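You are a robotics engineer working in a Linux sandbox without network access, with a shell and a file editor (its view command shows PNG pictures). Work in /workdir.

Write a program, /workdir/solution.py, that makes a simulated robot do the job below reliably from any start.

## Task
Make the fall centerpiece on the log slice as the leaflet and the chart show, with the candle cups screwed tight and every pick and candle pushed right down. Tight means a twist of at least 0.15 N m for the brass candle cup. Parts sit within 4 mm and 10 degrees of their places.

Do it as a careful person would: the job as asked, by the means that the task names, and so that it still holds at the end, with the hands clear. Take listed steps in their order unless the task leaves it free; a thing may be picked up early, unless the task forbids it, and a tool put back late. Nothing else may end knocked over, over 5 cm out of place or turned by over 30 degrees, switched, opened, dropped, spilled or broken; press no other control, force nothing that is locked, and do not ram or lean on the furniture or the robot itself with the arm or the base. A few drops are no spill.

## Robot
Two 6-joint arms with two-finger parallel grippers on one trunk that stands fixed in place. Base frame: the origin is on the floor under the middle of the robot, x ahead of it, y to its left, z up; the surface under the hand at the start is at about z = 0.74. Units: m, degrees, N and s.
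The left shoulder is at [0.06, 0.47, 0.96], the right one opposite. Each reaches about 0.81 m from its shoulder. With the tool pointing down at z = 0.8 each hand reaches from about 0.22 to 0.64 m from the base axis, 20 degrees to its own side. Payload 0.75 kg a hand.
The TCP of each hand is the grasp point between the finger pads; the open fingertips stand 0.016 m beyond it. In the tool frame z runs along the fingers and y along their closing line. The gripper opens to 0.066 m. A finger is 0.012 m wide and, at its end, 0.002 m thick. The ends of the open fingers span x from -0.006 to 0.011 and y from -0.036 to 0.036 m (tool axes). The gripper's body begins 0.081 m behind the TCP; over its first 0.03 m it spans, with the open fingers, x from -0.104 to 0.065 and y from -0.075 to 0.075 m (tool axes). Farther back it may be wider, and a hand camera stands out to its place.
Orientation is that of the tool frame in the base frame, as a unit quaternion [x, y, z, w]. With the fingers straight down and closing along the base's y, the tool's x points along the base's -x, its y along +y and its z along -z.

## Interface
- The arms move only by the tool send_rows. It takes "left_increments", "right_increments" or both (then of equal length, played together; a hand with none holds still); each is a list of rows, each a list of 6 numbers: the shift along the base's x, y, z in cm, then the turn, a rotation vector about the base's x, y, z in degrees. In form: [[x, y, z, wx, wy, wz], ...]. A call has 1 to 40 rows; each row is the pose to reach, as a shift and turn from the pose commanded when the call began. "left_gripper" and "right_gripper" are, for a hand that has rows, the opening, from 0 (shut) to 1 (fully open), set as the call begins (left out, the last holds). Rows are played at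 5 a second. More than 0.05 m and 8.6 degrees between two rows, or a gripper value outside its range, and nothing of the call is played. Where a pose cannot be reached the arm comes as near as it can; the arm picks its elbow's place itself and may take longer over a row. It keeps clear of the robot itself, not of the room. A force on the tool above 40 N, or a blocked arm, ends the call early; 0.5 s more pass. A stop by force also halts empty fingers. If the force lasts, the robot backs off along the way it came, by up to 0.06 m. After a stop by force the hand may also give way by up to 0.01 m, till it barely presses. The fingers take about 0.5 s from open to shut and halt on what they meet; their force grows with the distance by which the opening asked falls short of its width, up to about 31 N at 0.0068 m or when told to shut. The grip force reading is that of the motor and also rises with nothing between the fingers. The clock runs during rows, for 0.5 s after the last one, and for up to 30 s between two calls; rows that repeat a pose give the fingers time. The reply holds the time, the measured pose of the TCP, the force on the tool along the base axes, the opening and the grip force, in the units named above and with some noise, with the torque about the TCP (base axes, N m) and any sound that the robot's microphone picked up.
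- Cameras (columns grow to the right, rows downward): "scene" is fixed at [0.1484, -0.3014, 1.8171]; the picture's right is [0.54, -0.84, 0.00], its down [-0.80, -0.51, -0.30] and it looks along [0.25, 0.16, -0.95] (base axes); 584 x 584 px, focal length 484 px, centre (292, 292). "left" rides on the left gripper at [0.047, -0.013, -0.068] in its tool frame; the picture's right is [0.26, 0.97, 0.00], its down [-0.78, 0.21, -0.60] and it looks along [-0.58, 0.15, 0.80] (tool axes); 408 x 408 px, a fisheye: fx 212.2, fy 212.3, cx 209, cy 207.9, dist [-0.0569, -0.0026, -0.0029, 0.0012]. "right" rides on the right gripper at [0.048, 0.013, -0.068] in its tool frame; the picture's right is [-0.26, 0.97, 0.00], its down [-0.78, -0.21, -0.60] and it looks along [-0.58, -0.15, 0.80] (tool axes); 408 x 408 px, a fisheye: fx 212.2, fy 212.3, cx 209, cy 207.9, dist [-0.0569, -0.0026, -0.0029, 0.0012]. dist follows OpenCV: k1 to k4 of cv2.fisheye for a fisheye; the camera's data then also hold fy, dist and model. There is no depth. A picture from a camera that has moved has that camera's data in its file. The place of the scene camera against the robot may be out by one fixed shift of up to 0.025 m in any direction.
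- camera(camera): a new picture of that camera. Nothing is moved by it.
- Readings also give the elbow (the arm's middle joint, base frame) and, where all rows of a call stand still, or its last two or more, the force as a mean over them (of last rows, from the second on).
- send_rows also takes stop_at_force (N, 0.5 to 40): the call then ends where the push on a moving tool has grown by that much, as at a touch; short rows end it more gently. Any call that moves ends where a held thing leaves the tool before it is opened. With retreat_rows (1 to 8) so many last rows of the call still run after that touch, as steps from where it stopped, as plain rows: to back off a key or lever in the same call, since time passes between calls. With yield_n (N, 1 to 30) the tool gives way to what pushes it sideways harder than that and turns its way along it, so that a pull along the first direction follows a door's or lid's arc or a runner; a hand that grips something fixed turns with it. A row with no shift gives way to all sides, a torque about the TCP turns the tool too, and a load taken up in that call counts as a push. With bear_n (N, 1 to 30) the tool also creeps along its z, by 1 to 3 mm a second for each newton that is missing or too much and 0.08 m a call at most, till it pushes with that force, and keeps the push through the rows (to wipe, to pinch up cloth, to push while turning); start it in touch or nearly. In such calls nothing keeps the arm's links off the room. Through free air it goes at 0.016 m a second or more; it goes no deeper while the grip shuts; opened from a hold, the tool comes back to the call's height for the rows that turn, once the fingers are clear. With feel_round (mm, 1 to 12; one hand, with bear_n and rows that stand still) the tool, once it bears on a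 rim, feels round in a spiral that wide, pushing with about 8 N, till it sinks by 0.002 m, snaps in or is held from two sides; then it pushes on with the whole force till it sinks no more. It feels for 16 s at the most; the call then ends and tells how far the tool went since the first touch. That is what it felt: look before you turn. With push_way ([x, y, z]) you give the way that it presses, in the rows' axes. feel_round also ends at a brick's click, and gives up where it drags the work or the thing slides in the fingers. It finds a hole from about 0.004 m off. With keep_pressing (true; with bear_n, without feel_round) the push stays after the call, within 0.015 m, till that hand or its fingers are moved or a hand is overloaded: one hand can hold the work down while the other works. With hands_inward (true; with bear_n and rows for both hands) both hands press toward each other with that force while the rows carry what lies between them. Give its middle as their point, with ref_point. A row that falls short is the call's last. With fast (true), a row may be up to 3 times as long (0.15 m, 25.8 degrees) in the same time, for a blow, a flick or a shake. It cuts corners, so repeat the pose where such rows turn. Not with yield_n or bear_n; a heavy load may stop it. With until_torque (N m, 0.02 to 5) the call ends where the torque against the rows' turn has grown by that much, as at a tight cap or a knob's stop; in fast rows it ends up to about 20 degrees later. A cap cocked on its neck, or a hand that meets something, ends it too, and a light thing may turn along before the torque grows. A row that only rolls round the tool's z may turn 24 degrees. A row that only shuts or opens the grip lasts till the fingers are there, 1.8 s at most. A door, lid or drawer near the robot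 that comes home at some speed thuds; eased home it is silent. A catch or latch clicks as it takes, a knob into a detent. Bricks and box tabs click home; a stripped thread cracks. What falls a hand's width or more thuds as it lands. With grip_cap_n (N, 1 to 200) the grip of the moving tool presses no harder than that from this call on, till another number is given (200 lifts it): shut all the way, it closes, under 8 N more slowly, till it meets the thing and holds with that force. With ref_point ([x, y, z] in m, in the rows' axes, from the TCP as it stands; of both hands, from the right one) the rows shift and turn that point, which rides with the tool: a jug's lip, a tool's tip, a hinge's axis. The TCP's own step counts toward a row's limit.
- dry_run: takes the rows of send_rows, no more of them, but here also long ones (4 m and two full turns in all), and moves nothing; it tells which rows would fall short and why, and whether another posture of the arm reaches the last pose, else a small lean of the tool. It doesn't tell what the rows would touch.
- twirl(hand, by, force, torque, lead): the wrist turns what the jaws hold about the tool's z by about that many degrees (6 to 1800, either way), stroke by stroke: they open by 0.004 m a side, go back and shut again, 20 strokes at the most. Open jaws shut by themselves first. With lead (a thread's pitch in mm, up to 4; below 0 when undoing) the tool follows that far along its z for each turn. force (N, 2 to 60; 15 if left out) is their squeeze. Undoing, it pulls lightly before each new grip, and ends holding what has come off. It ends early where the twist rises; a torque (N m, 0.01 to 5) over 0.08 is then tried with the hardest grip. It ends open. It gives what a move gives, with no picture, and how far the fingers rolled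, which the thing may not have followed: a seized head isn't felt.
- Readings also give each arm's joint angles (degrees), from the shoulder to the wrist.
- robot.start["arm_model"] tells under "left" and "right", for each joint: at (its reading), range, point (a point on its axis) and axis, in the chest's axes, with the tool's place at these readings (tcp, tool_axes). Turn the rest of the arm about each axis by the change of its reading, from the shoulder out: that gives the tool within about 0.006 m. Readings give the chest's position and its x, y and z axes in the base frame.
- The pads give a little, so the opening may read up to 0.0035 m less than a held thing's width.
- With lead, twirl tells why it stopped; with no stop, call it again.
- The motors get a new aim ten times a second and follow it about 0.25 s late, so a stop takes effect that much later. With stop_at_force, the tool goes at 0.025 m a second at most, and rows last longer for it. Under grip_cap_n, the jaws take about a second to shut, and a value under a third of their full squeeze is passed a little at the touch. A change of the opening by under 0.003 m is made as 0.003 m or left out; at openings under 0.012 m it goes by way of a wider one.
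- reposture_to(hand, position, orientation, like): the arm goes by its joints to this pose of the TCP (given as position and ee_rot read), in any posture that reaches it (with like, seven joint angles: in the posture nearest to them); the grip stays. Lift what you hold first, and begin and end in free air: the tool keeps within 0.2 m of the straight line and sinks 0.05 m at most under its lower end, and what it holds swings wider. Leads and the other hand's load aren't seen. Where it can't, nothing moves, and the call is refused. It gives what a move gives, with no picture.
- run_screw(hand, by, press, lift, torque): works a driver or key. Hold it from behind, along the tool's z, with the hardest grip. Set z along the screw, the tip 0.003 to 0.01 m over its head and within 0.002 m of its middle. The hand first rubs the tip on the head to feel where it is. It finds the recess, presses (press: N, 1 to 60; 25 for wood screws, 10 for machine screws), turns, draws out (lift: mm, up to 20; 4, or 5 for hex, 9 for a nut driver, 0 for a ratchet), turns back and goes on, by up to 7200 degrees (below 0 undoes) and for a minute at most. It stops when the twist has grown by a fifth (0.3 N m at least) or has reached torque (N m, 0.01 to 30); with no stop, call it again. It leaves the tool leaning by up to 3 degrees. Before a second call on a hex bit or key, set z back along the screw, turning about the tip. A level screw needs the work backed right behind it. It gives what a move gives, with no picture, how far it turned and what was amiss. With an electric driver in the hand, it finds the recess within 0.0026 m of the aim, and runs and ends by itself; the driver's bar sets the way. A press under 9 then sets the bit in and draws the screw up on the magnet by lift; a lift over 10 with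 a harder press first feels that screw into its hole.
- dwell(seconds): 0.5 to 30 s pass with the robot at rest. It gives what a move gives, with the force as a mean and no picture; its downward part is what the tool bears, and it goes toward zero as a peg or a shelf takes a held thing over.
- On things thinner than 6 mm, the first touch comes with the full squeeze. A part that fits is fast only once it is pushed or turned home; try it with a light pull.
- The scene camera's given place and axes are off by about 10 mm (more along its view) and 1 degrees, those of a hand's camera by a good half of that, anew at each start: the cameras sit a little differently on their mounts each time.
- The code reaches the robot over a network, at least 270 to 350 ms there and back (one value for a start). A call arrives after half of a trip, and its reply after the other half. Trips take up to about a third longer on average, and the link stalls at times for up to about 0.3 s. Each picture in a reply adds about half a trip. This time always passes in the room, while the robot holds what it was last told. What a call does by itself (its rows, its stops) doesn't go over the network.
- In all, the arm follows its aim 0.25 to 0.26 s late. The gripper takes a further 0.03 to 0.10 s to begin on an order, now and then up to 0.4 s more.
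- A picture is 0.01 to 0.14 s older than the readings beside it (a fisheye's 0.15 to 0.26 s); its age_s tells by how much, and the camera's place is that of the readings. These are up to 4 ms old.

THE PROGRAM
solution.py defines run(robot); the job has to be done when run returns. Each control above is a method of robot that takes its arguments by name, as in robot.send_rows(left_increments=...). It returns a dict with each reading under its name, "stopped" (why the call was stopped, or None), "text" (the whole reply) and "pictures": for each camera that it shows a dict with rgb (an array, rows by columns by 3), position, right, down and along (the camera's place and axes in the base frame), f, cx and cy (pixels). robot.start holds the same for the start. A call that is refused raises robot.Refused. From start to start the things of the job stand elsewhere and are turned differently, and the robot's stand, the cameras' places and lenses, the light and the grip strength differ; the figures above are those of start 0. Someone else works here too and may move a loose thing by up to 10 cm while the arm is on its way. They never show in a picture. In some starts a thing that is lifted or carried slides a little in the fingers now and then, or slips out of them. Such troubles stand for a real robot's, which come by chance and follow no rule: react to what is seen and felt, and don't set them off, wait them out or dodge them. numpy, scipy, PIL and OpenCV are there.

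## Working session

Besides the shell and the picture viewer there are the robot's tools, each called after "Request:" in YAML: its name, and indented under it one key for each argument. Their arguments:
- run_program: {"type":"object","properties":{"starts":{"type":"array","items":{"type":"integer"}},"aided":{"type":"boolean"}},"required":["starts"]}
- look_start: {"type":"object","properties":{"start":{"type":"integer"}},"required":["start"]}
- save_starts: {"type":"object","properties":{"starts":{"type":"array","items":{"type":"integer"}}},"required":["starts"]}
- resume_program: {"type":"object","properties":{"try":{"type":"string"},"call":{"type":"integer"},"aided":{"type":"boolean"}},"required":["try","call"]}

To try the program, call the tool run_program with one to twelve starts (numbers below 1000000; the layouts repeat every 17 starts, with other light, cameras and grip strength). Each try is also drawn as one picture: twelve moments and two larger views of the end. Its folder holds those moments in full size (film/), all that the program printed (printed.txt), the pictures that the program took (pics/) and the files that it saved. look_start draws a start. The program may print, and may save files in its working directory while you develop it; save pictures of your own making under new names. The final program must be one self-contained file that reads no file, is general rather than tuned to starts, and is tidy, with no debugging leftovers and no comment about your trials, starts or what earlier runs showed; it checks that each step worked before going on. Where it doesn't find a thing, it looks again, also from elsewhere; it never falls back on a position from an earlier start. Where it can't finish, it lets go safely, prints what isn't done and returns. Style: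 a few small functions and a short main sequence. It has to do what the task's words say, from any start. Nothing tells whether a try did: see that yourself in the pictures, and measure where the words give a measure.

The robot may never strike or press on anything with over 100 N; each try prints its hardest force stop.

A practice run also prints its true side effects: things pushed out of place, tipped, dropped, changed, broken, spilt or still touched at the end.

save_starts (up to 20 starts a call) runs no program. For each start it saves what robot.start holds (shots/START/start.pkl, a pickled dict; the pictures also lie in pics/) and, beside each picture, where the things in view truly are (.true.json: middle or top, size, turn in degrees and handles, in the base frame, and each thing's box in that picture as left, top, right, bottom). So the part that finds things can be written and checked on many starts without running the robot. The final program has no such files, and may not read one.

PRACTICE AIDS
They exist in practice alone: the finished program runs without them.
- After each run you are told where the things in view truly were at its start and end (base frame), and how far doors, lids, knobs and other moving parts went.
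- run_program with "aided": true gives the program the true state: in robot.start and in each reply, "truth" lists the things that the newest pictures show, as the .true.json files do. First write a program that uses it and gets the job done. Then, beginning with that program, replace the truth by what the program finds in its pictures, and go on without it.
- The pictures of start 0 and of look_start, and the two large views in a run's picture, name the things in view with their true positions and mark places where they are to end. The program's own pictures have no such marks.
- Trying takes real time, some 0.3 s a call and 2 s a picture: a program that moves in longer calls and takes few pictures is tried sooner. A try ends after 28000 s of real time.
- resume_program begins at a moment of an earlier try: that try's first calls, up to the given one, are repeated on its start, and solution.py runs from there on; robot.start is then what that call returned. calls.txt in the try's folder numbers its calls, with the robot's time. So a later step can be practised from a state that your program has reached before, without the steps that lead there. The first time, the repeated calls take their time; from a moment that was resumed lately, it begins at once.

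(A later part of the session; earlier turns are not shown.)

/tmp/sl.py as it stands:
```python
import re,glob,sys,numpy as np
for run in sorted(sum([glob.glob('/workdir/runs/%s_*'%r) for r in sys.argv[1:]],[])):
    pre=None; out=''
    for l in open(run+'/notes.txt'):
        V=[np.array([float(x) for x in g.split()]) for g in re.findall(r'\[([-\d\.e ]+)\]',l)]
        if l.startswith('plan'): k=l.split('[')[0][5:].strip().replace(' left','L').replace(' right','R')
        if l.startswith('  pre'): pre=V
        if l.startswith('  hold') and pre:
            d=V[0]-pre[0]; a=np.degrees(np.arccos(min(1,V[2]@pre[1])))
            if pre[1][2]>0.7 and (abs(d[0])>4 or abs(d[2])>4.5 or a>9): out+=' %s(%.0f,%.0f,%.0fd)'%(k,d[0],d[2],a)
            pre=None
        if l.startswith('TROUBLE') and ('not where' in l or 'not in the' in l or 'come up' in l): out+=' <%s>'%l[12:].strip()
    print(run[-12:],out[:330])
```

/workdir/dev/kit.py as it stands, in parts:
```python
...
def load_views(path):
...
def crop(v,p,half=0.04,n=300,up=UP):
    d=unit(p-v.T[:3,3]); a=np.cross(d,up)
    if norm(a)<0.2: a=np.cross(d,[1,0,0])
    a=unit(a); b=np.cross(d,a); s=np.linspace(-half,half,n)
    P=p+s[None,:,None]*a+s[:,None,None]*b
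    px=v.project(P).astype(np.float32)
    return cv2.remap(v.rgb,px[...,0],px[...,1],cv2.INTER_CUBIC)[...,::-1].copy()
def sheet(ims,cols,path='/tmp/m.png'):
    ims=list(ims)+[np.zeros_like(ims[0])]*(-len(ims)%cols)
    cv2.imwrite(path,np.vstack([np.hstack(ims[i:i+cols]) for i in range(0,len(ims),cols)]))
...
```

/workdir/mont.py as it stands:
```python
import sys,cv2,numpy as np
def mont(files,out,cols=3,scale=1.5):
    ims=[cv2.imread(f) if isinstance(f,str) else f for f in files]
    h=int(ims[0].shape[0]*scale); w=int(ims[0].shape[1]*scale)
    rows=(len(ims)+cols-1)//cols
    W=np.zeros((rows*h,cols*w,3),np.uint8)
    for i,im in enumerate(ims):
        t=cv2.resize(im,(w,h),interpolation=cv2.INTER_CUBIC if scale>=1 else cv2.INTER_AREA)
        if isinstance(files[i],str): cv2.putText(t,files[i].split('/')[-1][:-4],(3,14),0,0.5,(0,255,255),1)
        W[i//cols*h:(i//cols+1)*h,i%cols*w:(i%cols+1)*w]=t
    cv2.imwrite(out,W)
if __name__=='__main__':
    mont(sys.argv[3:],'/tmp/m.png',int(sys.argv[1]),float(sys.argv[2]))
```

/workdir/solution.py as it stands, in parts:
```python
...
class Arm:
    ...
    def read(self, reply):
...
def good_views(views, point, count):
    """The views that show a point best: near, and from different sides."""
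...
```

View /tmp/m.png

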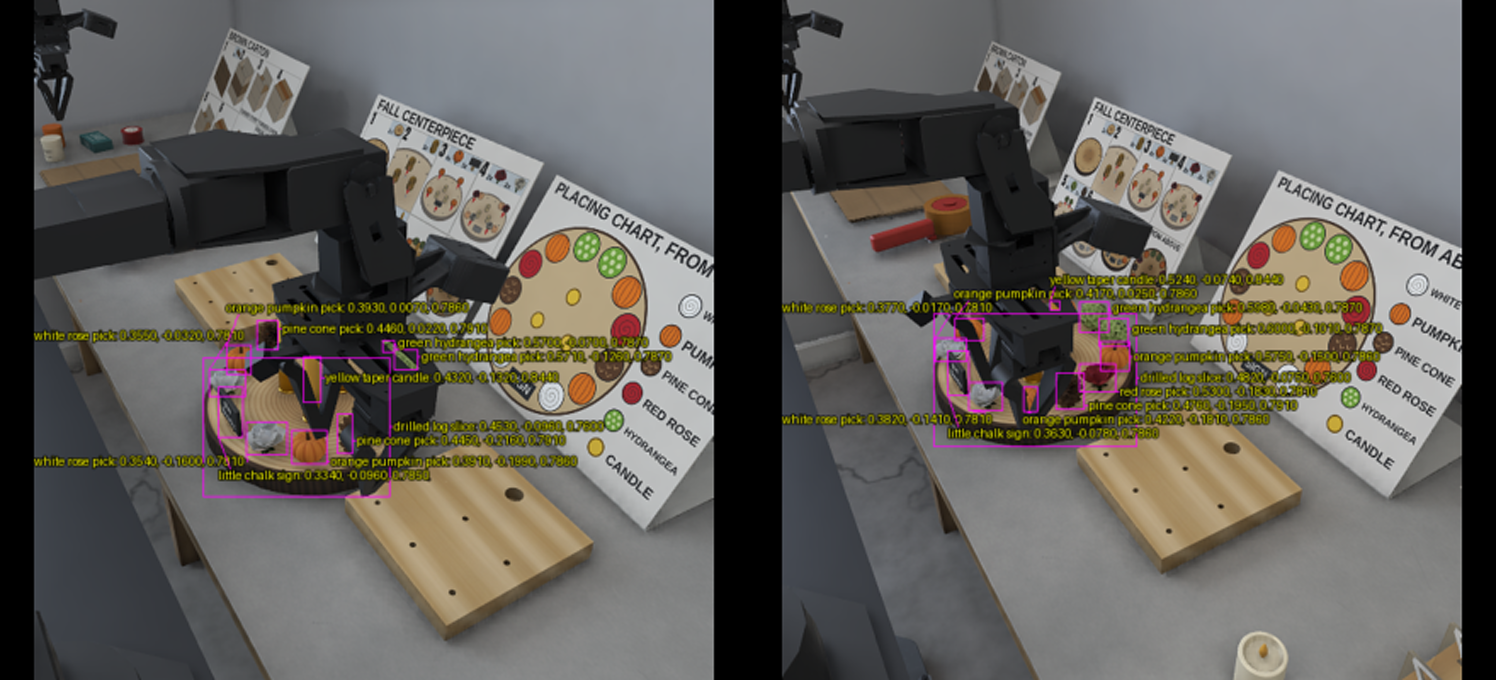

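```bash
cd /workdir; for s in 127 146; do ls runs/040_start$s/pics | grep png | tail -4; tail -4 runs/040_start$s/notes.txt | cut -c1-200; done; python3 mont.py 4 0.95 $(for s in 127 146; do ls runs/040_start$s/pics/*.png | grep -v scene | tail -8 | sed -n '1p;6p;7p;8p'; done)
```

```text
960_right.png
962_right.png
966_left.png
998_left.png
  pushed [  0.5  -0.8 -19.7] p [430.4 -54.5 860. ] tilt 23.6 F [ 5.1 -8.  17.3] Tq [-0.01, 0.09, 0.1] w 0.0189 25.1 
  there: likeness 0.61 change [-0.4 -1.  -0. ]
  DONE candle [434. -59. 864.] 
SNAP 1916 t=4294 cpu=101
821_right.png
826_left.png
988_left.png
993_right.png
  pushed [  0.6  -1.4 -19.8] p [459.7 -44.8 860.7] tilt 29.7 F [ 0.   1.1 16.8] Tq [0.15, 0.15, 0.0] w 0.019 24.4 
  there: likeness 0.64 change [0.2 0.1 0. ]
  DONE candle [460. -46. 864.] 
SNAP 2170 t=4804 cpu=105
```

View /tmp/m.png

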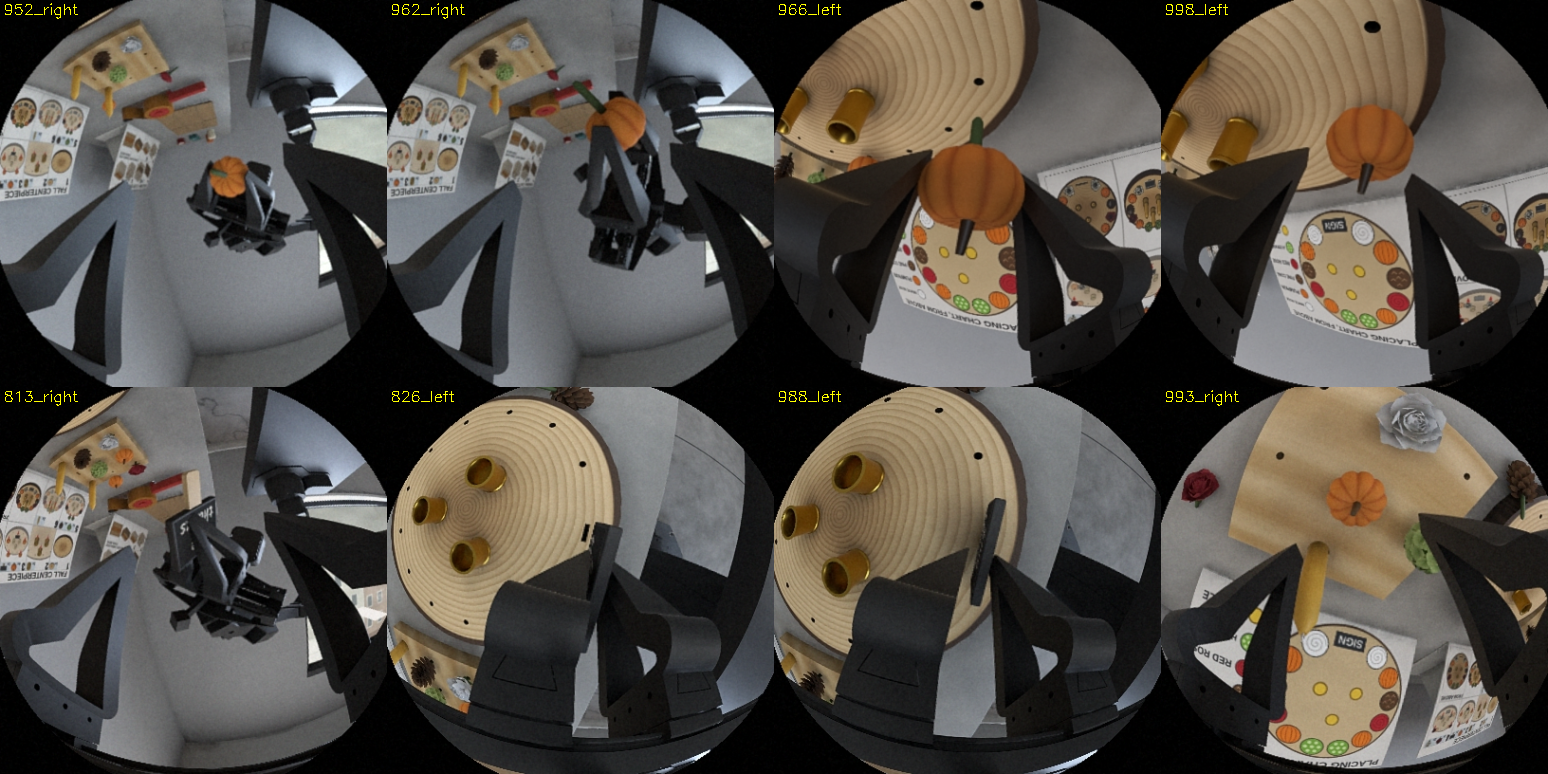

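```bash
cd /workdir; python3 mont.py 4 0.95 $(for s in 127 146; do ls runs/040_start$s/pics | grep png | grep -v scene | sort -n | tail -9 | sed -n '1p;8p;9p' | sed "s#^#runs/040_start$s/pics/#"; echo runs/040_start$s/film/11_*; done); awk '/little chalk|sign/{print}' runs/040_start146/notes.txt | cut -c1-160 | head; grep -n -A45 'plan sign' runs/040_start146/notes.txt | cut -c1-150 | tail -50
```

```text
plan sign left  [inf  9.]
TROUBLE the fingers met something beside the sign
plan sign left  [ inf 18.7]
  DONE sign [361. -83. 796.] 
132-  log 11 [ 0.4521 -0.2576]
133-  holes [ 0  1  2  3  4  5  6  7  8 11 12] [ 0.4 -0.3  2.2]
134-survey can*:83(523,-80,795)t0 can*:81(459,-45,795)t0 can*:81(459,-118,795)t0 pum:98(481,214,789)t0 pum:97(545,-377,787)t0 hyd:97(545,-304,796)t0 h
135-SNAP 735 t=1638 cpu=38
136:plan sign left  [ inf 18.7]
137-  there: likeness 0.79 change [-2.3  1.6  0.3]
138-  at part p [620.8 212.5 790.1] tilt 25.0 F [-5.8  1.4  0.4] Tq [-0.05, -0.05, 0.0] w 0.0239 0.1 
139-  gripped p [624.6 211.8 791.4] tilt 25.3 F [-0.7 -0.4  0.1] Tq [-0.05, -0.18, -0.01] w 0.0049 30.7 
140-  lifted p [621.5 214.5 827.2] tilt 24.8 F [ 0.9  0.  -1.2] Tq [-0.03, -0.03, 0.0] w 0.0049 31.2 
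141-  pre [ 2.  -2.8 -3.1] [-0.423 -0.014  0.906]
142-   slack -0.3 mm
143-  hold: likeness 0.87 centre [-0.6 -0.1 -0.4] tip [-14.9   0.4  40.7] axis [-0.328  0.012  0.945]
144-  cost 2.1 least 2.1
145-  holes [ 0  1  2  3  4  6  9 10 11 12] [-0.2  0.1 -0.4]
146-  poke [ 0.6 -0.1  3.3] p [361.6 -84.  818.6] tilt 19.2 F [-2.1  3.8  6. ] Tq [0.19, 0.13, -0.03] w 0.0049 31.0 
147-  poke [ 0.3 -1.6  3. ] p [361.4 -85.1 818.4] tilt 19.6 F [-3.   4.   6.1] Tq [0.27, 0.22, 0.0] w 0.0049 31.6 
148-  poke [ 0.5 -0.3  1.9] p [361.5 -83.9 817.3] tilt 19.5 F [ 0.9 -0.4  7.6] Tq [0.21, 0.1, 0.02] w 0.0049 30.4 
149-  poke [-0.9 -1.8  3.1] p [360.2 -85.4 818.5] tilt 19.5 F [-0.9  2.9  5.8] Tq [0.21, 0.06, -0.01] w 0.0049 31.3 
150-  poke [ 0.8 -1.2  2.5] p [361.6 -84.7 817.8] tilt 19.7 F [-0.3  0.7  5.3] Tq [0.14, 0.1, 0.05] w 0.0049 30.7 
151-  poke [-1.7  0.7  3.9] p [359.2 -83.1 819.2] tilt 19.2 F [-3.   6.2  6.6] Tq [0.12, 0.07, -0.02] w 0.0049 31.3 
152-  poke [ 1.5 -3.5  3.7] p [361.8 -86.5 819. ] tilt 20.4 F [0.5 0.1 6.1] Tq [0.16, 0.04, 0.03] w 0.0049 31.2 
153-  poke [ 0.3  1.3 -5.6] p [359.8 -83.  809.7] tilt 18.8 F [-2.5 -4.   5.8] Tq [-0.3, 0.09, 0.06] w 0.0049 31.2 
154-  pushed [  1.3   1.7 -14.6] p [360.7 -82.7 800.6] tilt 18.6 F [-2.  -1.   9.9] Tq [-0.03, 0.18, 0.08] w 0.0049 31.1 
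155-  there: likeness 0.68 change [-1.1 -1.4 -0. ]
156-  DONE sign [361. -83. 796.] 
157-SNAP 925 t=1972 cpu=39
158-plan pumpkin right  [2.2 inf]
159-  there: likeness 0.95 change [-0.2  0.4  0. ]
160-  at part p [ 545.8 -376.2  790.6] tilt 7.3 F [-1.2 -0.5  1.3] Tq [0.0, 0.03, -0.01] w 0.0601 0.2 
161-  gripped p [ 545.7 -376.3  788.4] tilt 7.3 F [ 1.2 -0.6  3.4] Tq [-0.04, 0.07, -0.03] w 0.0387 24.6 
162-  lifted p [ 542.8 -375.5  824. ] tilt 6.9 F [ 0.3 -0.5 -1.5] Tq [0.04, -0.02, 0.0] w 0.0387 24.5 
163-  pre [ 1.1 -0.   2.9] [0.126 0.008 0.992]
164-   slack 0.2 mm
165-  hold: likeness 0.96 centre [-0.2  0.4 -1.2] tip [ 4.8 -0.  38.5] axis [ 0.124 -0.011  0.992]
166-  cost 1.6 least 1.4
167-  holes [ 4  5 10] [ 0.4  0.4 -1. ]
168-  poke [ -0.5   0.1 -11.7] p [ 573.1 -159.1  799.1] tilt 7.5 F [-2.2 -1.7  0.8] Tq [-0.03, 0.04, 0.0] w 0.0387 24.0 
169-  pushed [  1.3   1.  -19.2] p [ 574.6 -158.4  791.6] tilt 8.0 F [ 1.7 -0.3  9.5] Tq [-0.08, 0.15, -0.01] w 0.0387 24.7 
170-  there: likeness 0.92 change [ 0.5 -0.   0.2]
171-  DONE pumpkin [ 574. -159.  792.] 
172-SNAP 985 t=2108 cpu=42
173-plan pumpkin left  [ inf 13.5 24.3 22.7 23.7]
174-  there: likeness 0.94 change [-0.4  0.  -0.1]
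175-  at part p [480.3 214.5 791.3] tilt 31.7 F [-1.7  0.3  1.2] Tq [0.04, 0.06, -0.01] w 0.0598 0.1 
176-  gripped p [480.3 214.5 790.9] tilt 31.8 F [-1.   2.   2.4] Tq [-0.03, 0.02, -0.02] w 0.0408 24.5 
177-  lifted p [479.  215.9 830.4] tilt 31.9 F [-0.6  0.6 -1.7] Tq [0.02, -0.03, -0.01] w 0.0408 24.8 
178-  pre [ 0.9 -0.8  1.9] [ 0.525 -0.003  0.851]
179-   slack 0.0 mm
180-  hold: likeness 0.96 centre [-0.4  0.9  0.6] tip [20.8 -0.5 34.5] axis [ 0.529 -0.035  0.848]
181-  cost 7.3 least 6.0
```

View /tmp/m.png

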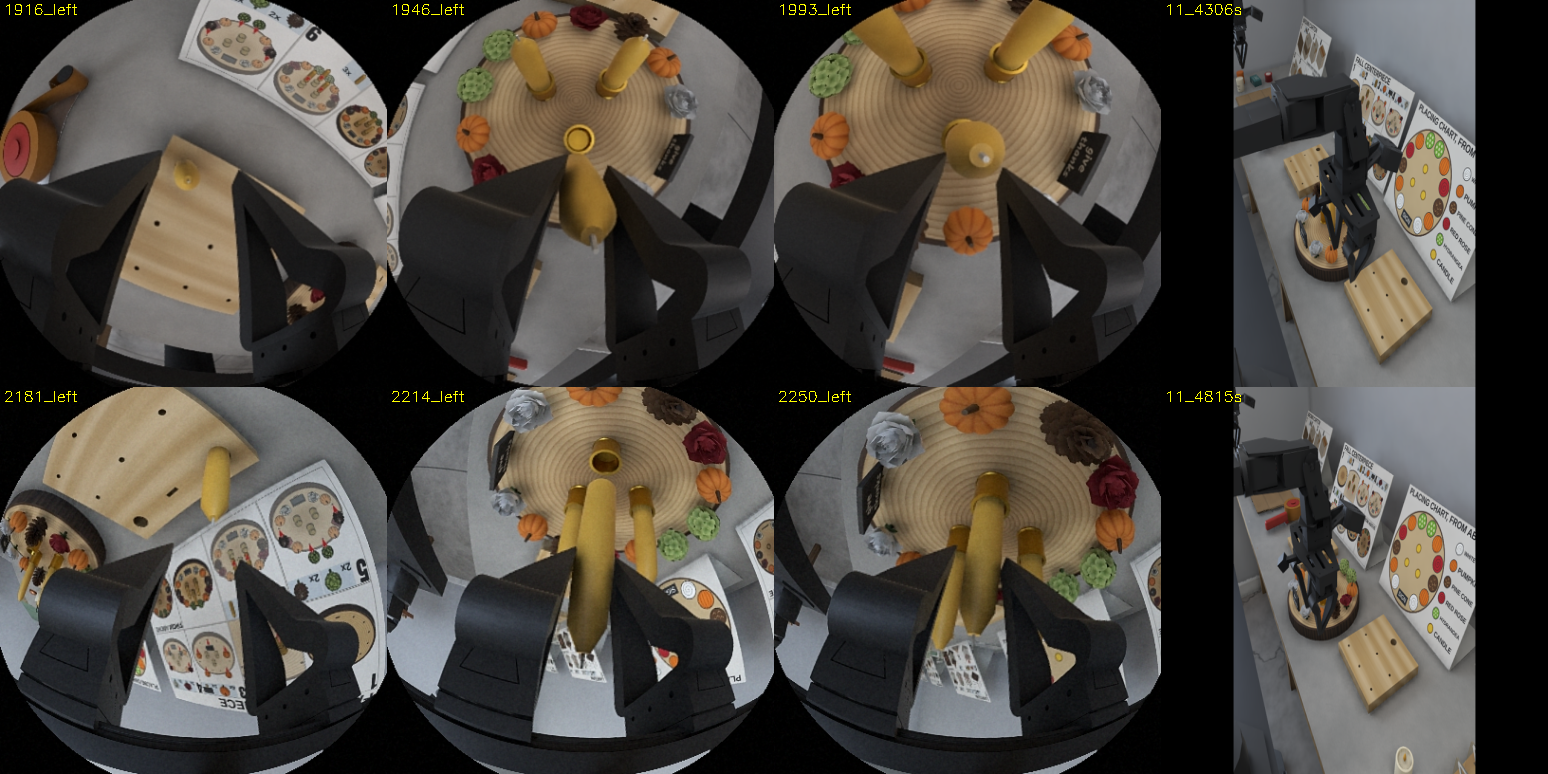

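```bash
cd /workdir; for s in 128 132; do echo == $s; grep -n -B7 -A3 TROUBLE runs/040_start$s/notes.txt | cut -c1-190 | grep -v -e holes -e ' log '; done; cat /tmp/ld.py; cat /tmp/s5.py
```

```text
== 128
106-plan candle cup left  [inf 2.8]
107-  there: likeness 0.92 change [-0.   0.9  0.2]
108-  at part p [405.2 217.2 761.3] tilt 13.7 F [ 0.4 -0.3  1. ] Tq [0.02, 0.07, -0.04] w 0.0471 0.0 
109-  gripped p [404.9 217.4 761.2] tilt 13.9 F [-0.2  1.2  1.5] Tq [-0.05, -0.02, -0.02] w 0.0268 32.8 
110-  lifted p [402.8 218.6 798.2] tilt 13.3 F [-0.6  0.2 -2.9] Tq [-0.01, -0.05, 0.04] w 0.0268 33.3 
111-  pre [-0.5 -0.2 -1.6] [0.237 0.    0.971]
112-   [642 stopped: stopped in row 13 (left hand): the held thing left the tool; the commanded pose is now the measured one]
113:TROUBLE the arm was stopped on its way
116-survey can*:85(465,-60,795)t0 can*:83(530,-28,795)t0 pum:98(551,-319,786)t0 pum:98(478,270,788)t0 hyd:98(549,-247,796)t0 hyd:96(549,271,796)t0 pum:96(441,-404,776)t0 pin:95(478,-245,796)
== 132
7-plan candle cup right  [0.8 inf]
8-  there: likeness 0.93 change [ 0.8 -0.8  0.4]
9-  at part p [ 351.6 -396.9  763.3] tilt 0.4 F [ 0.3 -0.4  0.4] Tq [-0.01, 0.04, -0.02] w 0.0469 0.1 
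10-  gripped p [ 351.7 -397.   763.2] tilt 0.4 F [-1.2  1.   1.6] Tq [0.03, -0.01, -0.01] w 0.0269 32.6 
11-   [173 stopped: stopped in row 10 (right hand): the held thing left the tool; the commanded pose is now the measured one]
12-  lifted p [ 351.1 -397.5  802.4] tilt 0.3 F [ 0.5  0.5 -2.2] Tq [0.01, -0.02, 0.0] w 0.0 24.6 stopped in row 10 (right hand): the held thing left the tool; the commanded pose is now the 
13-  pre [-0.4 -0.   0.3] [ 0.001 -0.007  1.   ]
14:TROUBLE the candle cup did not come up with the hand
17-survey pum:98(500,-466,786)t0 pum:97(423,123,784)t0 hyd:97(498,-393,796)t0 can:96(569,53,827)t0 pum:95(543,250,775)t0 hyd:95(494,125,793)t0 pum:94(409,-574,777)t0 can:93(566,198,827)t0 pi
--
56-plan candle cup right  [1.4 inf]
57-  there: likeness 0.93 change [0.4 0.  0.1]
58-  at part p [ 314.7 -472.4  762.7] tilt 6.6 F [-0.8  0.3  0.9] Tq [0.0, 0.05, 0.06] w 0.0474 0.0 
59-  gripped p [ 314.2 -472.4  762.5] tilt 6.8 F [ 0.5 -0.4  2.8] Tq [-0.01, -0.08, 0.03] w 0.0269 33.3 
60-   [413 stopped: stopped in row 9 (right hand): the held thing left the tool; the commanded pose is now the measured one]
61-  lifted p [ 312.9 -472.9  800.7] tilt 6.8 F [-0.8  0.  -2.1] Tq [0.01, -0.05, 0.04] w 0.0 23.7 stopped in row 9 (right hand): the held thing left the tool; the commanded pose is now the 
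62-  pre [-0.   0.4 -0.4] [-0.114 -0.005  0.993]
63:TROUBLE the candle cup did not come up with the hand
66-survey can*:84(473,-180,795)t0 pum:98(500,-466,786)t0 pum:97(424,123,784)t0 hyd:97(498,-393,797)t0 hyd:96(494,125,792)t0 can:96(569,53,827)t0 can:96(565,198,827)t0 pum:94(543,250,775)t0 p
--
68-plan candle cup right  [1.4 inf]
69-  there: likeness 0.93 change [ 1.  -0.3  0.3]
70-  at part p [ 309.7 -472.5  762.6] tilt 7.2 F [-0.8  0.   1.3] Tq [-0.02, 0.04, 0.02] w 0.0469 0.1 
71-  gripped p [ 309.9 -472.3  762.5] tilt 7.1 F [ 0.4 -2.1  5.2] Tq [-0.08, 0.01, 0.03] w 0.0271 33.0 
72-   [492 stopped: stopped in row 10 (right hand): the held thing left the tool; the commanded pose is now the measured one]
73-  lifted p [ 309.  -471.7  802.2] tilt 7.3 F [ 0.2 -0.4 -1.7] Tq [-0.01, -0.04, 0.0] w 0.0 24.8 stopped in row 10 (right hand): the held thing left the tool; the commanded pose is now the
74-  pre [-0.9  0.8 -0.5] [-0.125 -0.     0.992]
75:TROUBLE the candle cup did not come up with the hand
78-survey can*:84(473,-180,795)t0 pum:98(424,123,785)t0 pum:97(500,-466,786)t0 hyd:96(498,-393,796)t0 hyd:96(494,125,793)t0 pum:95(543,249,774)t0 pum:94(409,-574,777)t0 can:93(567,53,827)t0 
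import sys,glob,types; sys.path.insert(0,'/workdir/dev')
from kit import *
import kit
def offline(run,n):
    d=pickle.load(open('runs/%s/snap%04d.pkl'%(run,n),'rb')); K={k.name:k for k in KINDS}
    sc=Scene(d['log']); sc.bad_grasps=d['bad']; sc.corner,sc.step,room,sc.back=d['room']; sc.room=room.astype(np.float32)
    for nm,T,l,s in d['parts']:
        p=Part(K[nm],T,l); p.seat=None if s is None else sc.seats[s] if isinstance(s,int) else Seat(K[nm],*s); sc.parts.append(p)
    arms=[]
    for h,(m,w,aim) in zip(('right','left'),d['arms']):
        a=Arm.__new__(Arm); a.hand,a.model,a.white,a.aim=h,m,w,aim; arms.append(a)
    arms[0].other,arms[1].other=arms[1],arms[0]
    return sc,arms
exec(open('/tmp/ld.py').read())
import os
kit.NOTE[0]=open('/dev/null','w')
def layout(run):
    n=int(sorted(glob.glob('runs/%s/views*.pkl'%run))[0][-8:-4]); sc,arms=offline(run,n); views=load_views('runs/%s/views%04d.pkl'%(run,n))
    sc.parts=[]; kit.sweep=lambda arm,log:[v for v in views if v.arm.hand==arm.hand]; kit.park=lambda a:None; kit.saved=lambda *a:None
    survey(sc,arms); return sc,arms
def whole(run):
    sc,arms=layout(run); out='%2s: n%d'%(run.split('start')[1],len(sc.parts)); t=time.process_time()
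    for seat in sc.seats:
        part=part_for(sc,seat)
        while part.seat is not seat:
            try: arm,g,goal=plan(sc,arms,part,seat)
            except Trouble as e: out+=' !!%s'%e; part.T,part.seat=sc.seated(seat),seat; break
            hold=inverse(g)@part.T
            c=placing(sc,arm,part,hold,goal)[0]; l=best_hold(sc,arm,part,goal)[0]; gc=[c_ for c_,T in grasps(sc,arm,part) if np.allclose(T,g)][0]
            if gc+c>8 or goal is not seat or abs(hold[1,2])>0.1: out+=' %s%s%s g%d L%d p%d%s%s'%(seat.kind.name[-4:].strip(),arm.hand[0].upper(),'h'*(goal is not seat),gc,angle(g[:3,2],-UP),min(c,99),'/%d'%l*bool(c>l+12),' s%d'%np.degrees(np.arcsin(hold[1,2]))*bool(abs(hold[1,2])>0.1))+','
            part.T,part.seat=sc.seated(goal),goal
    print(out,'cpu %d'%(time.process_time()-t),flush=True)
if __name__=='__main__':
    for r in sys.argv[1:]: whole(r)
```

```bash
cd /workdir; cat /tmp/cl.py; python3 /tmp/cl.py 040_start128 638 648; sed -n '116,122p' runs/040_start128/notes.txt | tr ' ' '\n' | grep -a '^can' | tr '\n' ' '; sed -n '117,123p' runs/040_start128/notes.txt | cut -c1-160; grep -l 'held thing left' runs/*/notes.txt | wc -l; grep -c 'held thing left' runs/0[2-4]*/notes.txt | grep -v ':0' | tr '\n' ' '; cat dev/kit.py | head -120
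```

```text
import pickle,sys
s,lg=pickle.load(open('/workdir/runs/%s/log.pkl'%sys.argv[1],'rb'))
for i in range(int(sys.argv[2]),int(sys.argv[3])):
    n,k,r=lg[i-1]
    if n!='send_rows': print(i,n); continue
    print(i,' '.join('%s=%s'%(a.replace('_increments','').replace('_gripper','G'),len(b) if isinstance(b,list) else round(b,2)) for a,b in k.items()),'| L',r['left_gripper_width'],r['left_grip_force'],'R',r['right_gripper_width'],r['right_grip_force'],(r['stopped'] or '')[:60],[l for l in r['text'].split('\n') if 'thud' in l or 'sound' in l] or '')
638 left=3 | L 0.0471 0.0 R 0.0422 0.0  
639 left=3 grip_cap_n=30 leftG=0.0 | L 0.0268 32.8 R 0.0422 0.0  
640 left=10 stop_at_force=25 | L 0.0268 33.3 R 0.0422 0.0  
641 left=6 | L 0.0268 33.2 R 0.0422 0.0  
642 left=29 | L 0.0 24.0 R 0.0422 0.0 stopped in row 13 (left hand): the held thing left the tool; ['heard: thud']
643 left=16 | L 0.0 23.0 R 0.0422 0.1  
644 left=11 | L 0.0 23.2 R 0.0422 0.0  
645 left=3 | L 0.0 23.0 R 0.0422 0.1  
646 left=3 | L 0.0 22.8 R 0.0422 0.0  
647 left=3 | L 0.0 23.2 R 0.0422 0.0  
can*:85(465,-60,795)t0 can*:83(530,-28,795)t0 can:94(622,342,827)t0 can:92(623,198,827)t0 can:90(622,-318,827)t0 can:74(467,153,763)t0 candle SNAP 727 t=1506 cpu=35
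plan candle cup left  [inf  5.]
  there: likeness 0.93 change [-0.8  1.3  0.9]
  at part p [467.8 153.6 762. ] tilt 20.4 F [ 1.7 -1.2  1. ] Tq [0.01, 0.01, -0.02] w 0.0471 0.1 
  gripped p [467.7 154.8 762.3] tilt 20.9 F [ 1.7 -1.4  1.8] Tq [-0.02, -0.04, -0.01] w 0.0273 33.2 
  lifted p [466.2 156.3 796.3] tilt 21.3 F [-0.2  0.6 -2.7] Tq [0.03, -0.09, 0.04] w 0.0273 33.0 
  pre [-1.5  0.7 -0.5] [0.349 0.007 0.937]
22
runs/031_start0/notes.txt:12 runs/031_start13/notes.txt:3 runs/031_start15/notes.txt:15 runs/032_start9/notes.txt:2 runs/033_start103/notes.txt:4 runs/033_start105/notes.txt:2 runs/033_start106/notes.txt:1 runs/033_start109/notes.txt:2 runs/033_start110/notes.txt:7 runs/036_start114/notes.txt:4 runs/036_start116/notes.txt:1 runs/036_start123/notes.txt:6 runs/036_start129/notes.txt:1 runs/036_start130/notes.txt:1 runs/037_start114/notes.txt:2 runs/037_start123/notes.txt:4 runs/037_start129/notes.txt:2 runs/040_start127/notes.txt:2 runs/040_start128/notes.txt:3 runs/040_start132/notes.txt:8 runs/040_start133/notes.txt:4 runs/040_start134/notes.txt:2 """development glue: loads the source parts, records every call"""
import glob,pickle,time,numpy as np
np.set_printoptions(precision=4,suppress=True,linewidth=170)
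NOTE=[None]
def note(*a):
    if NOTE[0] is None: print(*a)
    else: print(*a,file=NOTE[0],flush=True)
for _f in sorted(glob.glob('/workdir/src/*.py')): exec(compile(open(_f).read(),_f,'exec'))
class Tap:
    def __init__(s,robot):
        s._r=robot; s.start=robot.start; s.Refused=robot.Refused; s.n=0; s.log=[]; s.truth=robot.start.get('truth'); NOTE[0]=open('notes.txt','w')
    def __getattr__(s,name):
        def f(**k):
            r=getattr(s._r,name)(**k); s.n+=name!='dry_run' or 1
            if r.get('stopped'): note('   [%d stopped: %s]'%(s.n,r['stopped']))
            s.log.append((name,k,{a:b for a,b in r.items() if a!='pictures'}))
            if r.get('truth'): s.truth=r['truth']
            return r
        return f
    def save(s): pickle.dump((s.start,s.log),open('log.pkl','wb'))
def make_arms(robot):
    L,R=Arm(robot,'left'),Arm(robot,'right'); L.other,R.other=R,L; return L,R
def extra(r):
    return ' | '.join(l for l in r['text'].split('\n') if not l.startswith(('left_','right_','chest','time_s','left joints','right joints')))
def resume(robot,path):
    robot=Tap(robot); L,R=make_arms(robot); s=pickle.load(open(path,'rb')); L.model,R.model=s[:2]
    return robot,L,R,s[2]
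def snap(arm,name):
    v=arm.look(); cv2.imwrite(name+'.png',v.rgb[...,::-1]); return v
def st(arm,tag='',pt=(0,0,0)):
    note(tag,'p',(apply(arm.tool,pt)*1e3).round(1),'tilt %.1f'%angle(arm.tool[:3,2],-UP),'F',arm.force,'Tq',arm.reply[arm.hand+'_ft_torque'],'w',arm.width,arm.reply[arm.hand+'_grip_force'],extra(arm.reply))
def save_views(views,path):
    pickle.dump([dict(hand=v.arm.hand,white=v.arm.white,hands=v.hands,q=v.q,rgb=v.rgb,focal=v.focal,centre=v.centre,dist=v.dist,tool=v.tool,T=v.T,told=v.told) for v in views],open(path,'wb'))
def load_views(path):
    import types
    out=[]; arms={}
    for d in pickle.load(open(path,'rb')):
        v=View.__new__(View); v.__dict__.update(d); out.append(v)
        v.arm=arms.setdefault(d['hand'],types.SimpleNamespace(hand=d['hand'],white=d.get('white')))
        if 'hands' not in d: v.hands=[(v.tool,0.066)]
    for a in arms.values():
        if a.white is None: a.white=table_grey([v for v in out if v.arm is a])
    return out
def ortho(v,x0,x1,y0,y1,z,res=0.001):
    xs=np.arange(x1,x0,-res); ys=np.arange(y1,y0,-res)
    P=np.zeros((len(xs),len(ys),3)); P[...,0]=xs[:,None]; P[...,1]=ys[None]; P[...,2]=z
    px=v.project(P).astype(np.float32)
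    return cv2.remap(v.rgb,px[...,0],px[...,1],cv2.INTER_CUBIC)[...,::-1].copy()
def crop(v,p,half=0.04,n=300,up=UP):
    d=unit(p-v.T[:3,3]); a=np.cross(d,up)
    if norm(a)<0.2: a=np.cross(d,[1,0,0])
    a=unit(a); b=np.cross(d,a); s=np.linspace(-half,half,n)
    P=p+s[None,:,None]*a+s[:,None,None]*b
    px=v.project(P).astype(np.float32)
    return cv2.remap(v.rgb,px[...,0],px[...,1],cv2.INTER_CUBIC)[...,::-1].copy()
def sheet(ims,cols,path='/tmp/m.png'):
    ims=list(ims)+[np.zeros_like(ims[0])]*(-len(ims)%cols)
    cv2.imwrite(path,np.vstack([np.hstack(ims[i:i+cols]) for i in range(0,len(ims),cols)]))
KK=np.array([73,285,244,40,70,8.])
def cmdq(arm,q,n=3,**o):
    A,B=forward(arm.hand,arm.aim),forward(arm.hand,q); row=np.r_[100*(B[:3,3]-A[:3,3]),np.degrees(turn_vector(B[:3,:3]@A[:3,:3].T))]
    r=arm.rows([row/2]+[row]*n,**o); arm.aim=q; return r
def tru(robot,name,near):
    c=[t for t in robot.truth if name in t['name']]
    if not c: return None
    t=min(c,key=lambda t:norm(np.array(t['centre'])-near))
    return t if norm(np.array(t['centre'])-near)<0.05 else None
def trus(robot,name,near):
    t=tru(robot,name,near); return None if t is None else (t['centre'],t['tilt'],t['foot_top_z'])
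SURVEYS=sorted(glob.glob('/workdir/runs/024_start*'))+['/workdir/runs/023_start%d'%i for i in (0,1,2,7)]
def run_truth(run):
    import os
    if os.path.exists(run+'/truth.pkl'): return pickle.load(open(run+'/truth.pkl','rb'))
    start,lg=pickle.load(open(run+'/log.pkl','rb')); out=[]
    for r in [start]+[c[2] for c in lg]:
        for t in r.get('truth') or []:
            if not any(u['name']==t['name'] and norm(np.subtract(u['centre'],t['centre']))<0.01 for u in out): out.append(t)
    pickle.dump(out,open(run+'/truth.pkl','wb')); return out
KEPT=[]
def keep(patches,kind,hold):
    KEPT.append(1); pickle.dump(([p.__dict__ for p in patches],kind.name,hold),open('patch%02d.pkl'%len(KEPT),'wb'))
def load_patches(path):
    ps,n,hold=pickle.load(open(path,'rb')); out=[]
    for d in ps: p=Patch.__new__(Patch); p.__dict__.update(d); out.append(p)
    return out,{k.name:k for k in KINDS}[n],hold
def patch_image(p,shapes=(),n=200):
    t=p.tones.reshape(p.count,p.count,4); c=np.dstack([1-t[...,0]-t[...,1],t[...,1],t[...,0]])*3*t[...,2:3]*130
    c=c*(0.6+0.4*p.clear.reshape(p.count,p.count,1)); im=cv2.resize(c.clip(0,255).astype(np.uint8),(n,n),interpolation=cv2.INTER_CUBIC)
    for P in shapes:
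        uv=((p.flat(P)+p.half)/p.step+0.5)*n/p.count-0.5; cv2.polylines(im,[(cv2.convexHull(np.float32(uv))*16).astype(np.int32)],True,(255,0,255),1,cv2.LINE_AA,4)
    return im
def resume_scene(robot,run):
    robot,L,R,log=resume(robot,run+'/state.pkl'); vs=load_views(run+'/views.pkl')
    for a in (L,R): a.white=[v for v in vs if v.arm.hand==a.hand][0].arm.white
    return robot,L,R,old_scene(run)
def old_scene(run):
    K={k.name:k for k in KINDS}; ps,r=pickle.load(open(run+'/parts.pkl','rb'))
    sc=Scene(pickle.load(open(run+'/state.pkl','rb'))[2]); sc.update([Part(K[n],T,l) for n,T,l in ps],r); return sc
RELIEF=[None]
def snapshot(scene,arms):
    n=arms[0].robot.n+OFFSET[0]
    seat=lambda s: None if s is None else scene.seats.index(s) if s in scene.seats else (s.mouth,s.depth)
    pickle.dump(dict(arms=[(a.model,a.white,a.aim) for a in arms],log=scene.log,bad=scene.bad_grasps,room=(scene.corner,scene.step,scene.room.astype(np.float16),scene.back),
        parts=[(p.kind.name,p.T,p.likeness,seat(p.seat)) for p in scene.parts]),open('snap%04d.pkl'%n,'wb'))
    note('SNAP',n,'t=%.0f cpu=%.0f'%(arms[0].reply['time_s'],time.process_time()))
OFFSET=[0]
def restore(robot,path):
    d=pickle.load(open(path,'rb')); OFFSET[0]=int(path[-8:-4]); L,R=make_arms(robot); K={k.name:k for k in KINDS}
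    for a,(m,w,aim) in zip((R,L),d['arms']): a.model,a.white,a.aim=m,w,aim
    sc=Scene(d['log']); sc.bad_grasps=d['bad']; sc.corner,sc.step,room,sc.back=d['room']; sc.room=room.astype(np.float32)
    for n,T,l,s in d['parts']:
        p=Part(K[n],T,l); p.seat=None if s is None else sc.seats[s] if isinstance(s,int) else Seat(K[n],*s); sc.parts.append(p)
    return sc,(R,L)
def saved(scene,arms,views):
    save_views(views,'views%04d.pkl'%(arms[0].robot.n+OFFSET[0]))
    note('survey',' '.join('%s%s:%d(%d,%d,%d)t%d'%(p.kind.name[:3],'*'*bool(p.seat),100*p.likeness,*(1000*p.centre),p.tilt) for p in scene.parts)); snapshot(scene,arms)
def done(scene,arms,part):
    r=arms[0].robot
    note('  DONE',part.kind.name,(1000*part.centre).round(),trus(r,part.kind.name.split()[-1],part.centre) if r.truth else ''); snapshot(scene,arms)
```

```bash
cd /workdir; ls runs/039_start130 runs/039_start118 | tr '\n' ' '; cat runs/039_start130/solution.py | tail -50; cat > /tmp/lc.py <<'E'
exec(open('/tmp/ld.py').read())
vs=load_views(glob.glob('runs/039_start130/views*.pkl')[-1])
p=np.array([0.275,0.074,0.754])
ims=[crop(v,p,0.035,190) for v in good_views(vs,p,8)]
vs2=load_views(sorted(glob.glob('runs/040_start128/views*.pkl'))[-1]); p=np.array([0.467,0.153,0.757])
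ims+=[crop(v,p,0.035,190) for v in good_views(vs2,p,8)]
vs2=load_views(sorted(glob.glob('runs/040_start132/views*.pkl'))[0]); p=np.array([0.3516,-0.397,0.757])
ims+=[crop(v,p,0.035,190) for v in good_views(vs2,p,8)]
sheet(ims,8)
E
python3 /tmp/lc.py
```

```text
runs/039_start118: calls.txt film film.png log.pkl notes.txt pics printed.txt snap0172.pkl solution.py views0172.pkl  runs/039_start130: calls.txt film film.png log.pkl notes.txt pics printed.txt snap0188.pkl solution.py views0188.pkl import sys,os; sys.path.insert(0,'/workdir/dev')
from kit import *
import kit,traceback
def run(robot):
    robot=Tap(robot); s=os.getcwd().split('start')[-1]
    sc,arms=restore(robot,sorted(glob.glob('/workdir/runs/036_start%s/snap*.pkl'%s))[0]); OFFSET[0]=0
    for a in arms: a.aim=a.at_rest
    rng=np.random.default_rng(int(s))
    parts=[p for k in (CUP,SIGN,CANDLE) for p in sc.parts if p.kind is k]
    try:
      for part in parts:
        try:
            arm=min(arms,key=lambda a:norm(part.centre-shoulder(a.hand)))
            take(sc,arm,part,grasps(sc,arm,part)[0][1])
            t=rng.uniform(0,1); goal=np.r_[0.33,0,1.0]*t+(1-t)*np.r_[part.centre[:2],0.9]
            T=pose(goal,hand_turn(-90*SIDE[arm.hand],55*t))
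            travel(sc,arm,T,apply(part.hold,part.kind.body)); arm.grip(0.066); part.arm=None
            arm.play([arm.aim]*5); print(part.kind.name,goal.round(2))
        except Trouble as e: note('TROUBLE',e); print(e)
      sc.parts=[]; free_hands(sc,arms); survey(sc,arms); free_hands(sc,arms); robot.camera(camera='scene')
    except Exception: print(traceback.format_exc()[-600:])
    robot.save()
```

View /tmp/m.png

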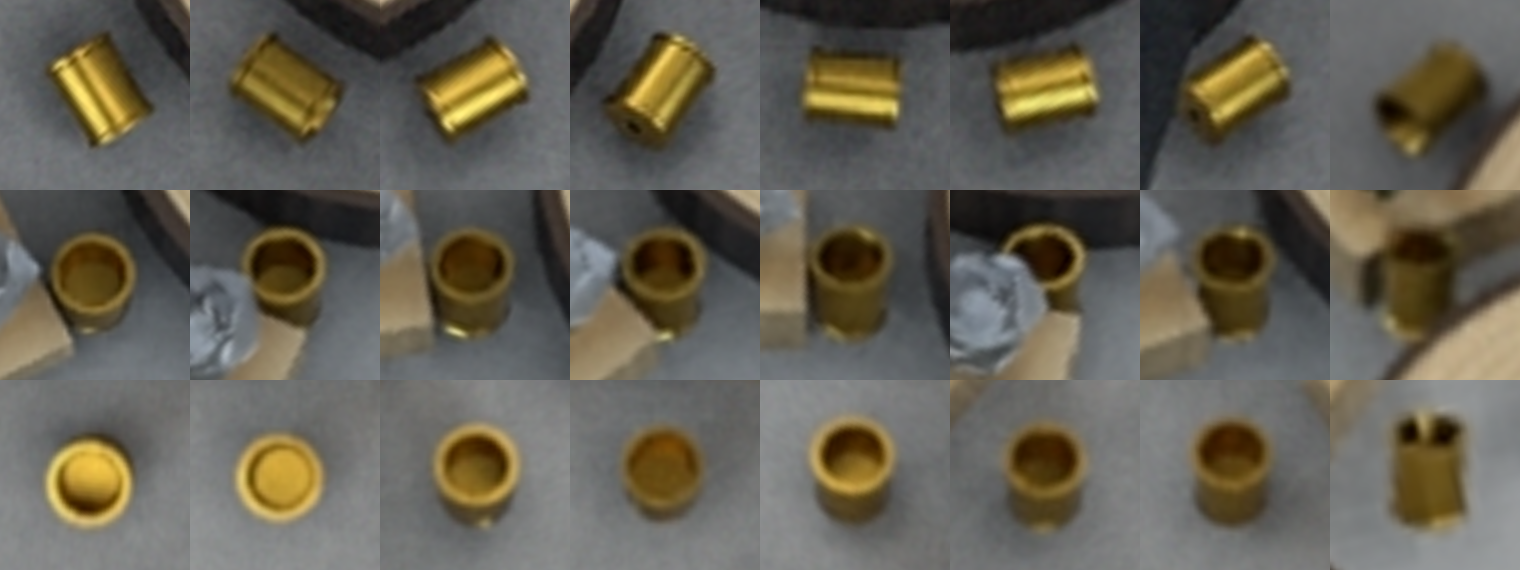

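```bash
cd /workdir; cat > /tmp/so.py <<'E'
import glob,pickle,re,sys
for d in sorted(glob.glob('runs/0[34]*')):
    try: s,lg=pickle.load(open(d+'/log.pkl','rb')); notes=open(d+'/notes.txt').read().split('\n')
    except Exception: continue
    for i,(n,k,r) in enumerate(lg):
        if r.get('stopped') and 'held thing left' in r['stopped']:
            h='left' if 'left hand' in r['stopped'] else 'right'; o='right' if h=='left' else 'left'
            if r[o+'_grip_force']>3 and r[o+'_gripper_width']>0.0007: continue
            j=[a for a,l in enumerate(notes) if '[%d stopped'%(i+1) in l]
            what=[l for l in notes[:j[0]] if l.startswith('plan')][-1][:24] if j and any(l.startswith('plan') for l in notes[:j[0]]) else '?'
            print(d[5:],i+1,what,'w',r[h+'_gripper_width'],'G' if h+'_gripper' in k else '',len(k[h+'_increments']),[round(x,2) for x in r[h+'_position']],'thud' in r['text'])
E
python3 /tmp/so.py; for n in 036 040; do python3 /tmp/sl.py $n | cut -c1-170; done | head -40
```

```text
031_start0 322 plan candle cup right  [ w 0.0  5 [0.39, -0.11, 0.79] False
031_start0 334 plan candle cup right  [ w 0.0  40 [0.42, -0.14, 0.8] False
031_start0 345 plan candle cup right  [ w 0.0  40 [0.39, -0.11, 0.79] False
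031_start0 357 plan candle cup right  [ w 0.0  40 [0.41, -0.12, 0.8] False
031_start0 368 plan candle cup right  [ w 0.0  40 [0.4, -0.11, 0.8] False
031_start0 390 plan candle cup right  [ w 0.0  40 [0.41, -0.11, 0.8] False
031_start13 256 plan candle cup right  [ w 0.0  40 [0.48, -0.2, 0.8] False
031_start13 348 plan candle cup right  [ w 0.0  6 [0.44, -0.2, 0.9] False
031_start15 331 plan candle cup right  [ w 0.0  40 [0.49, -0.08, 0.79] False
031_start15 342 plan candle cup right  [ w 0.0  40 [0.49, -0.08, 0.8] False
031_start15 353 plan candle cup right  [ w 0.0  40 [0.49, -0.08, 0.79] False
031_start15 364 plan candle cup right  [ w 0.0  40 [0.49, -0.08, 0.8] False
031_start15 375 plan candle cup right  [ w 0.0  40 [0.49, -0.08, 0.79] False
031_start15 386 plan candle cup right  [ w 0.0  40 [0.49, -0.08, 0.8] False
031_start15 408 plan candle cup right  [ w 0.0  40 [0.47, -0.06, 0.8] False
031_start15 599 plan candle cup right  [ w 0.0  5 [0.42, -0.1, 0.9] False
032_start9 394 plan candle cup right  [ w 0.0  40 [0.44, -0.04, 0.79] False
033_start103 612 plan candle cup left  [7 w 0.0  40 [0.48, -0.04, 0.8] False
033_start103 624 plan candle cup left  [7 w 0.0  40 [0.48, -0.04, 0.8] False
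033_start105 439 plan candle cup right  [ w 0.0  40 [0.36, -0.11, 0.8] False
036_start114  <red rose is not where it was> red roseL(-6,-10,72d)
036_start116 
036_start118  pumpkinL(1,-6,6d) candleL(13,10,3d) candleL(-2,-5,2d)
036_start119 
036_start120  candle cupR(2,12,3d) pumpkinL(1,-5,3d) red roseL(-2,-4,9d)
036_start121  pine coneL(3,-5,2d)
036_start123  candle cupR(5,2,1d) signL(-2,-0,9d)
036_start124 
036_start129  pumpkinR(-1,-6,3d) pumpkinR(0,-5,4d) red roseL(-14,-2,76d) <red rose is not in the fingers>
036_start130  white roseL(-1,5,1d) candleR(-0,-5,0d)
040_start122 
040_start125  red roseL(-1,-0,23d)
040_start126  candle cupL(0,12,3d) signL(5,-2,2d) red roseR(-1,-2,11d) candleR(-2,-6,2d)
040_start127 
040_start128  pine coneL(-1,-5,4d)
040_start131  hydrangeaL halt(2,-6,2d) candleL(-0,-5,3d)
040_start132  <candle cup did not come up with the hand> candle cupR(0,6,0d) <candle cup did not come up with the hand> <candle cup did not come up with the hand> red ros
040_start133  pumpkinL(-1,-5,2d) candleR(-1,-5,1d)
040_start134  white roseL(-1,5,0d) candleR(-0,-5,1d) candleL(-0,-6,2d)
040_start146 Traceback (most recent call last):
  File "/tmp/so.py", line 11, in <module>
    print(d[5:],i+1,what,'w',r[h+'_gripper_width'],'G' if h+'_gripper' in k else '',len(k[h+'_increments']),[round(x,2) for x in r[h+'_position']],'thud' in r['text'])
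                                                                                        ~^^^^^^^^^^^^^^^^^
KeyError: 'left_increments'
```

```bash
cd /workdir; sed -i "s/len(k\[h+'_increments'\])/len(k.get(h+'_increments',[]))/" /tmp/so.py; python3 /tmp/so.py | tail -n +21
```

```text
033_start106 1034 plan red rose right  [23 w 0.0  0 [0.31, 0.03, 1.0] True
033_start109 594 plan candle cup left  [i w 0.0  35 [0.39, 0.05, 0.8] False
033_start110 291 plan candle cup right  [ w 0.0  40 [0.51, -0.12, 0.8] False
033_start110 303 plan candle cup right  [ w 0.0  40 [0.51, -0.12, 0.8] False
033_start110 315 plan candle cup right  [ w 0.0  40 [0.51, -0.11, 0.8] False
033_start110 1204 plan red rose left  [ in w 0.0  0 [0.37, -0.03, 1.0] True
036_start114 1685 plan red rose left  [inf w 0.0112  40 [0.45, 0.04, 0.98] False
036_start114 1686 plan red rose left  [inf w 0.0  16 [0.43, 0.16, 0.94] False
036_start116 1198 plan candle cup right  [ w 0.0  2 [0.51, -0.07, 0.83] False
036_start123 1300 plan red rose right  [23 w 0.0198  0 [0.33, 0.01, 0.99] True
036_start123 2130 plan hydrangea right  [1 w 0.0  0 [0.32, 0.0, 0.99] True
036_start123 2248 plan hydrangea right  [2 w 0.0153  0 [0.32, 0.0, 0.99] True
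036_start123 2361 plan hydrangea right  [2 w 0.0226  0 [0.32, 0.0, 0.99] True
036_start129 1068 plan red rose right  [18 w 0.0  0 [0.36, 0.03, 0.99] False
036_start130 1322 plan red rose left  [ in w 0.0237  0 [0.33, -0.0, 0.99] True
040_start128 642 plan candle cup left  [i w 0.0  29 [0.36, 0.15, 0.96] True
040_start132 173 plan candle cup right  [ w 0.0  10 [0.35, -0.4, 0.8] False
040_start132 413 plan candle cup right  [ w 0.0  10 [0.31, -0.48, 0.8] False
040_start132 492 plan candle cup right  [ w 0.0  10 [0.31, -0.47, 0.8] False
```

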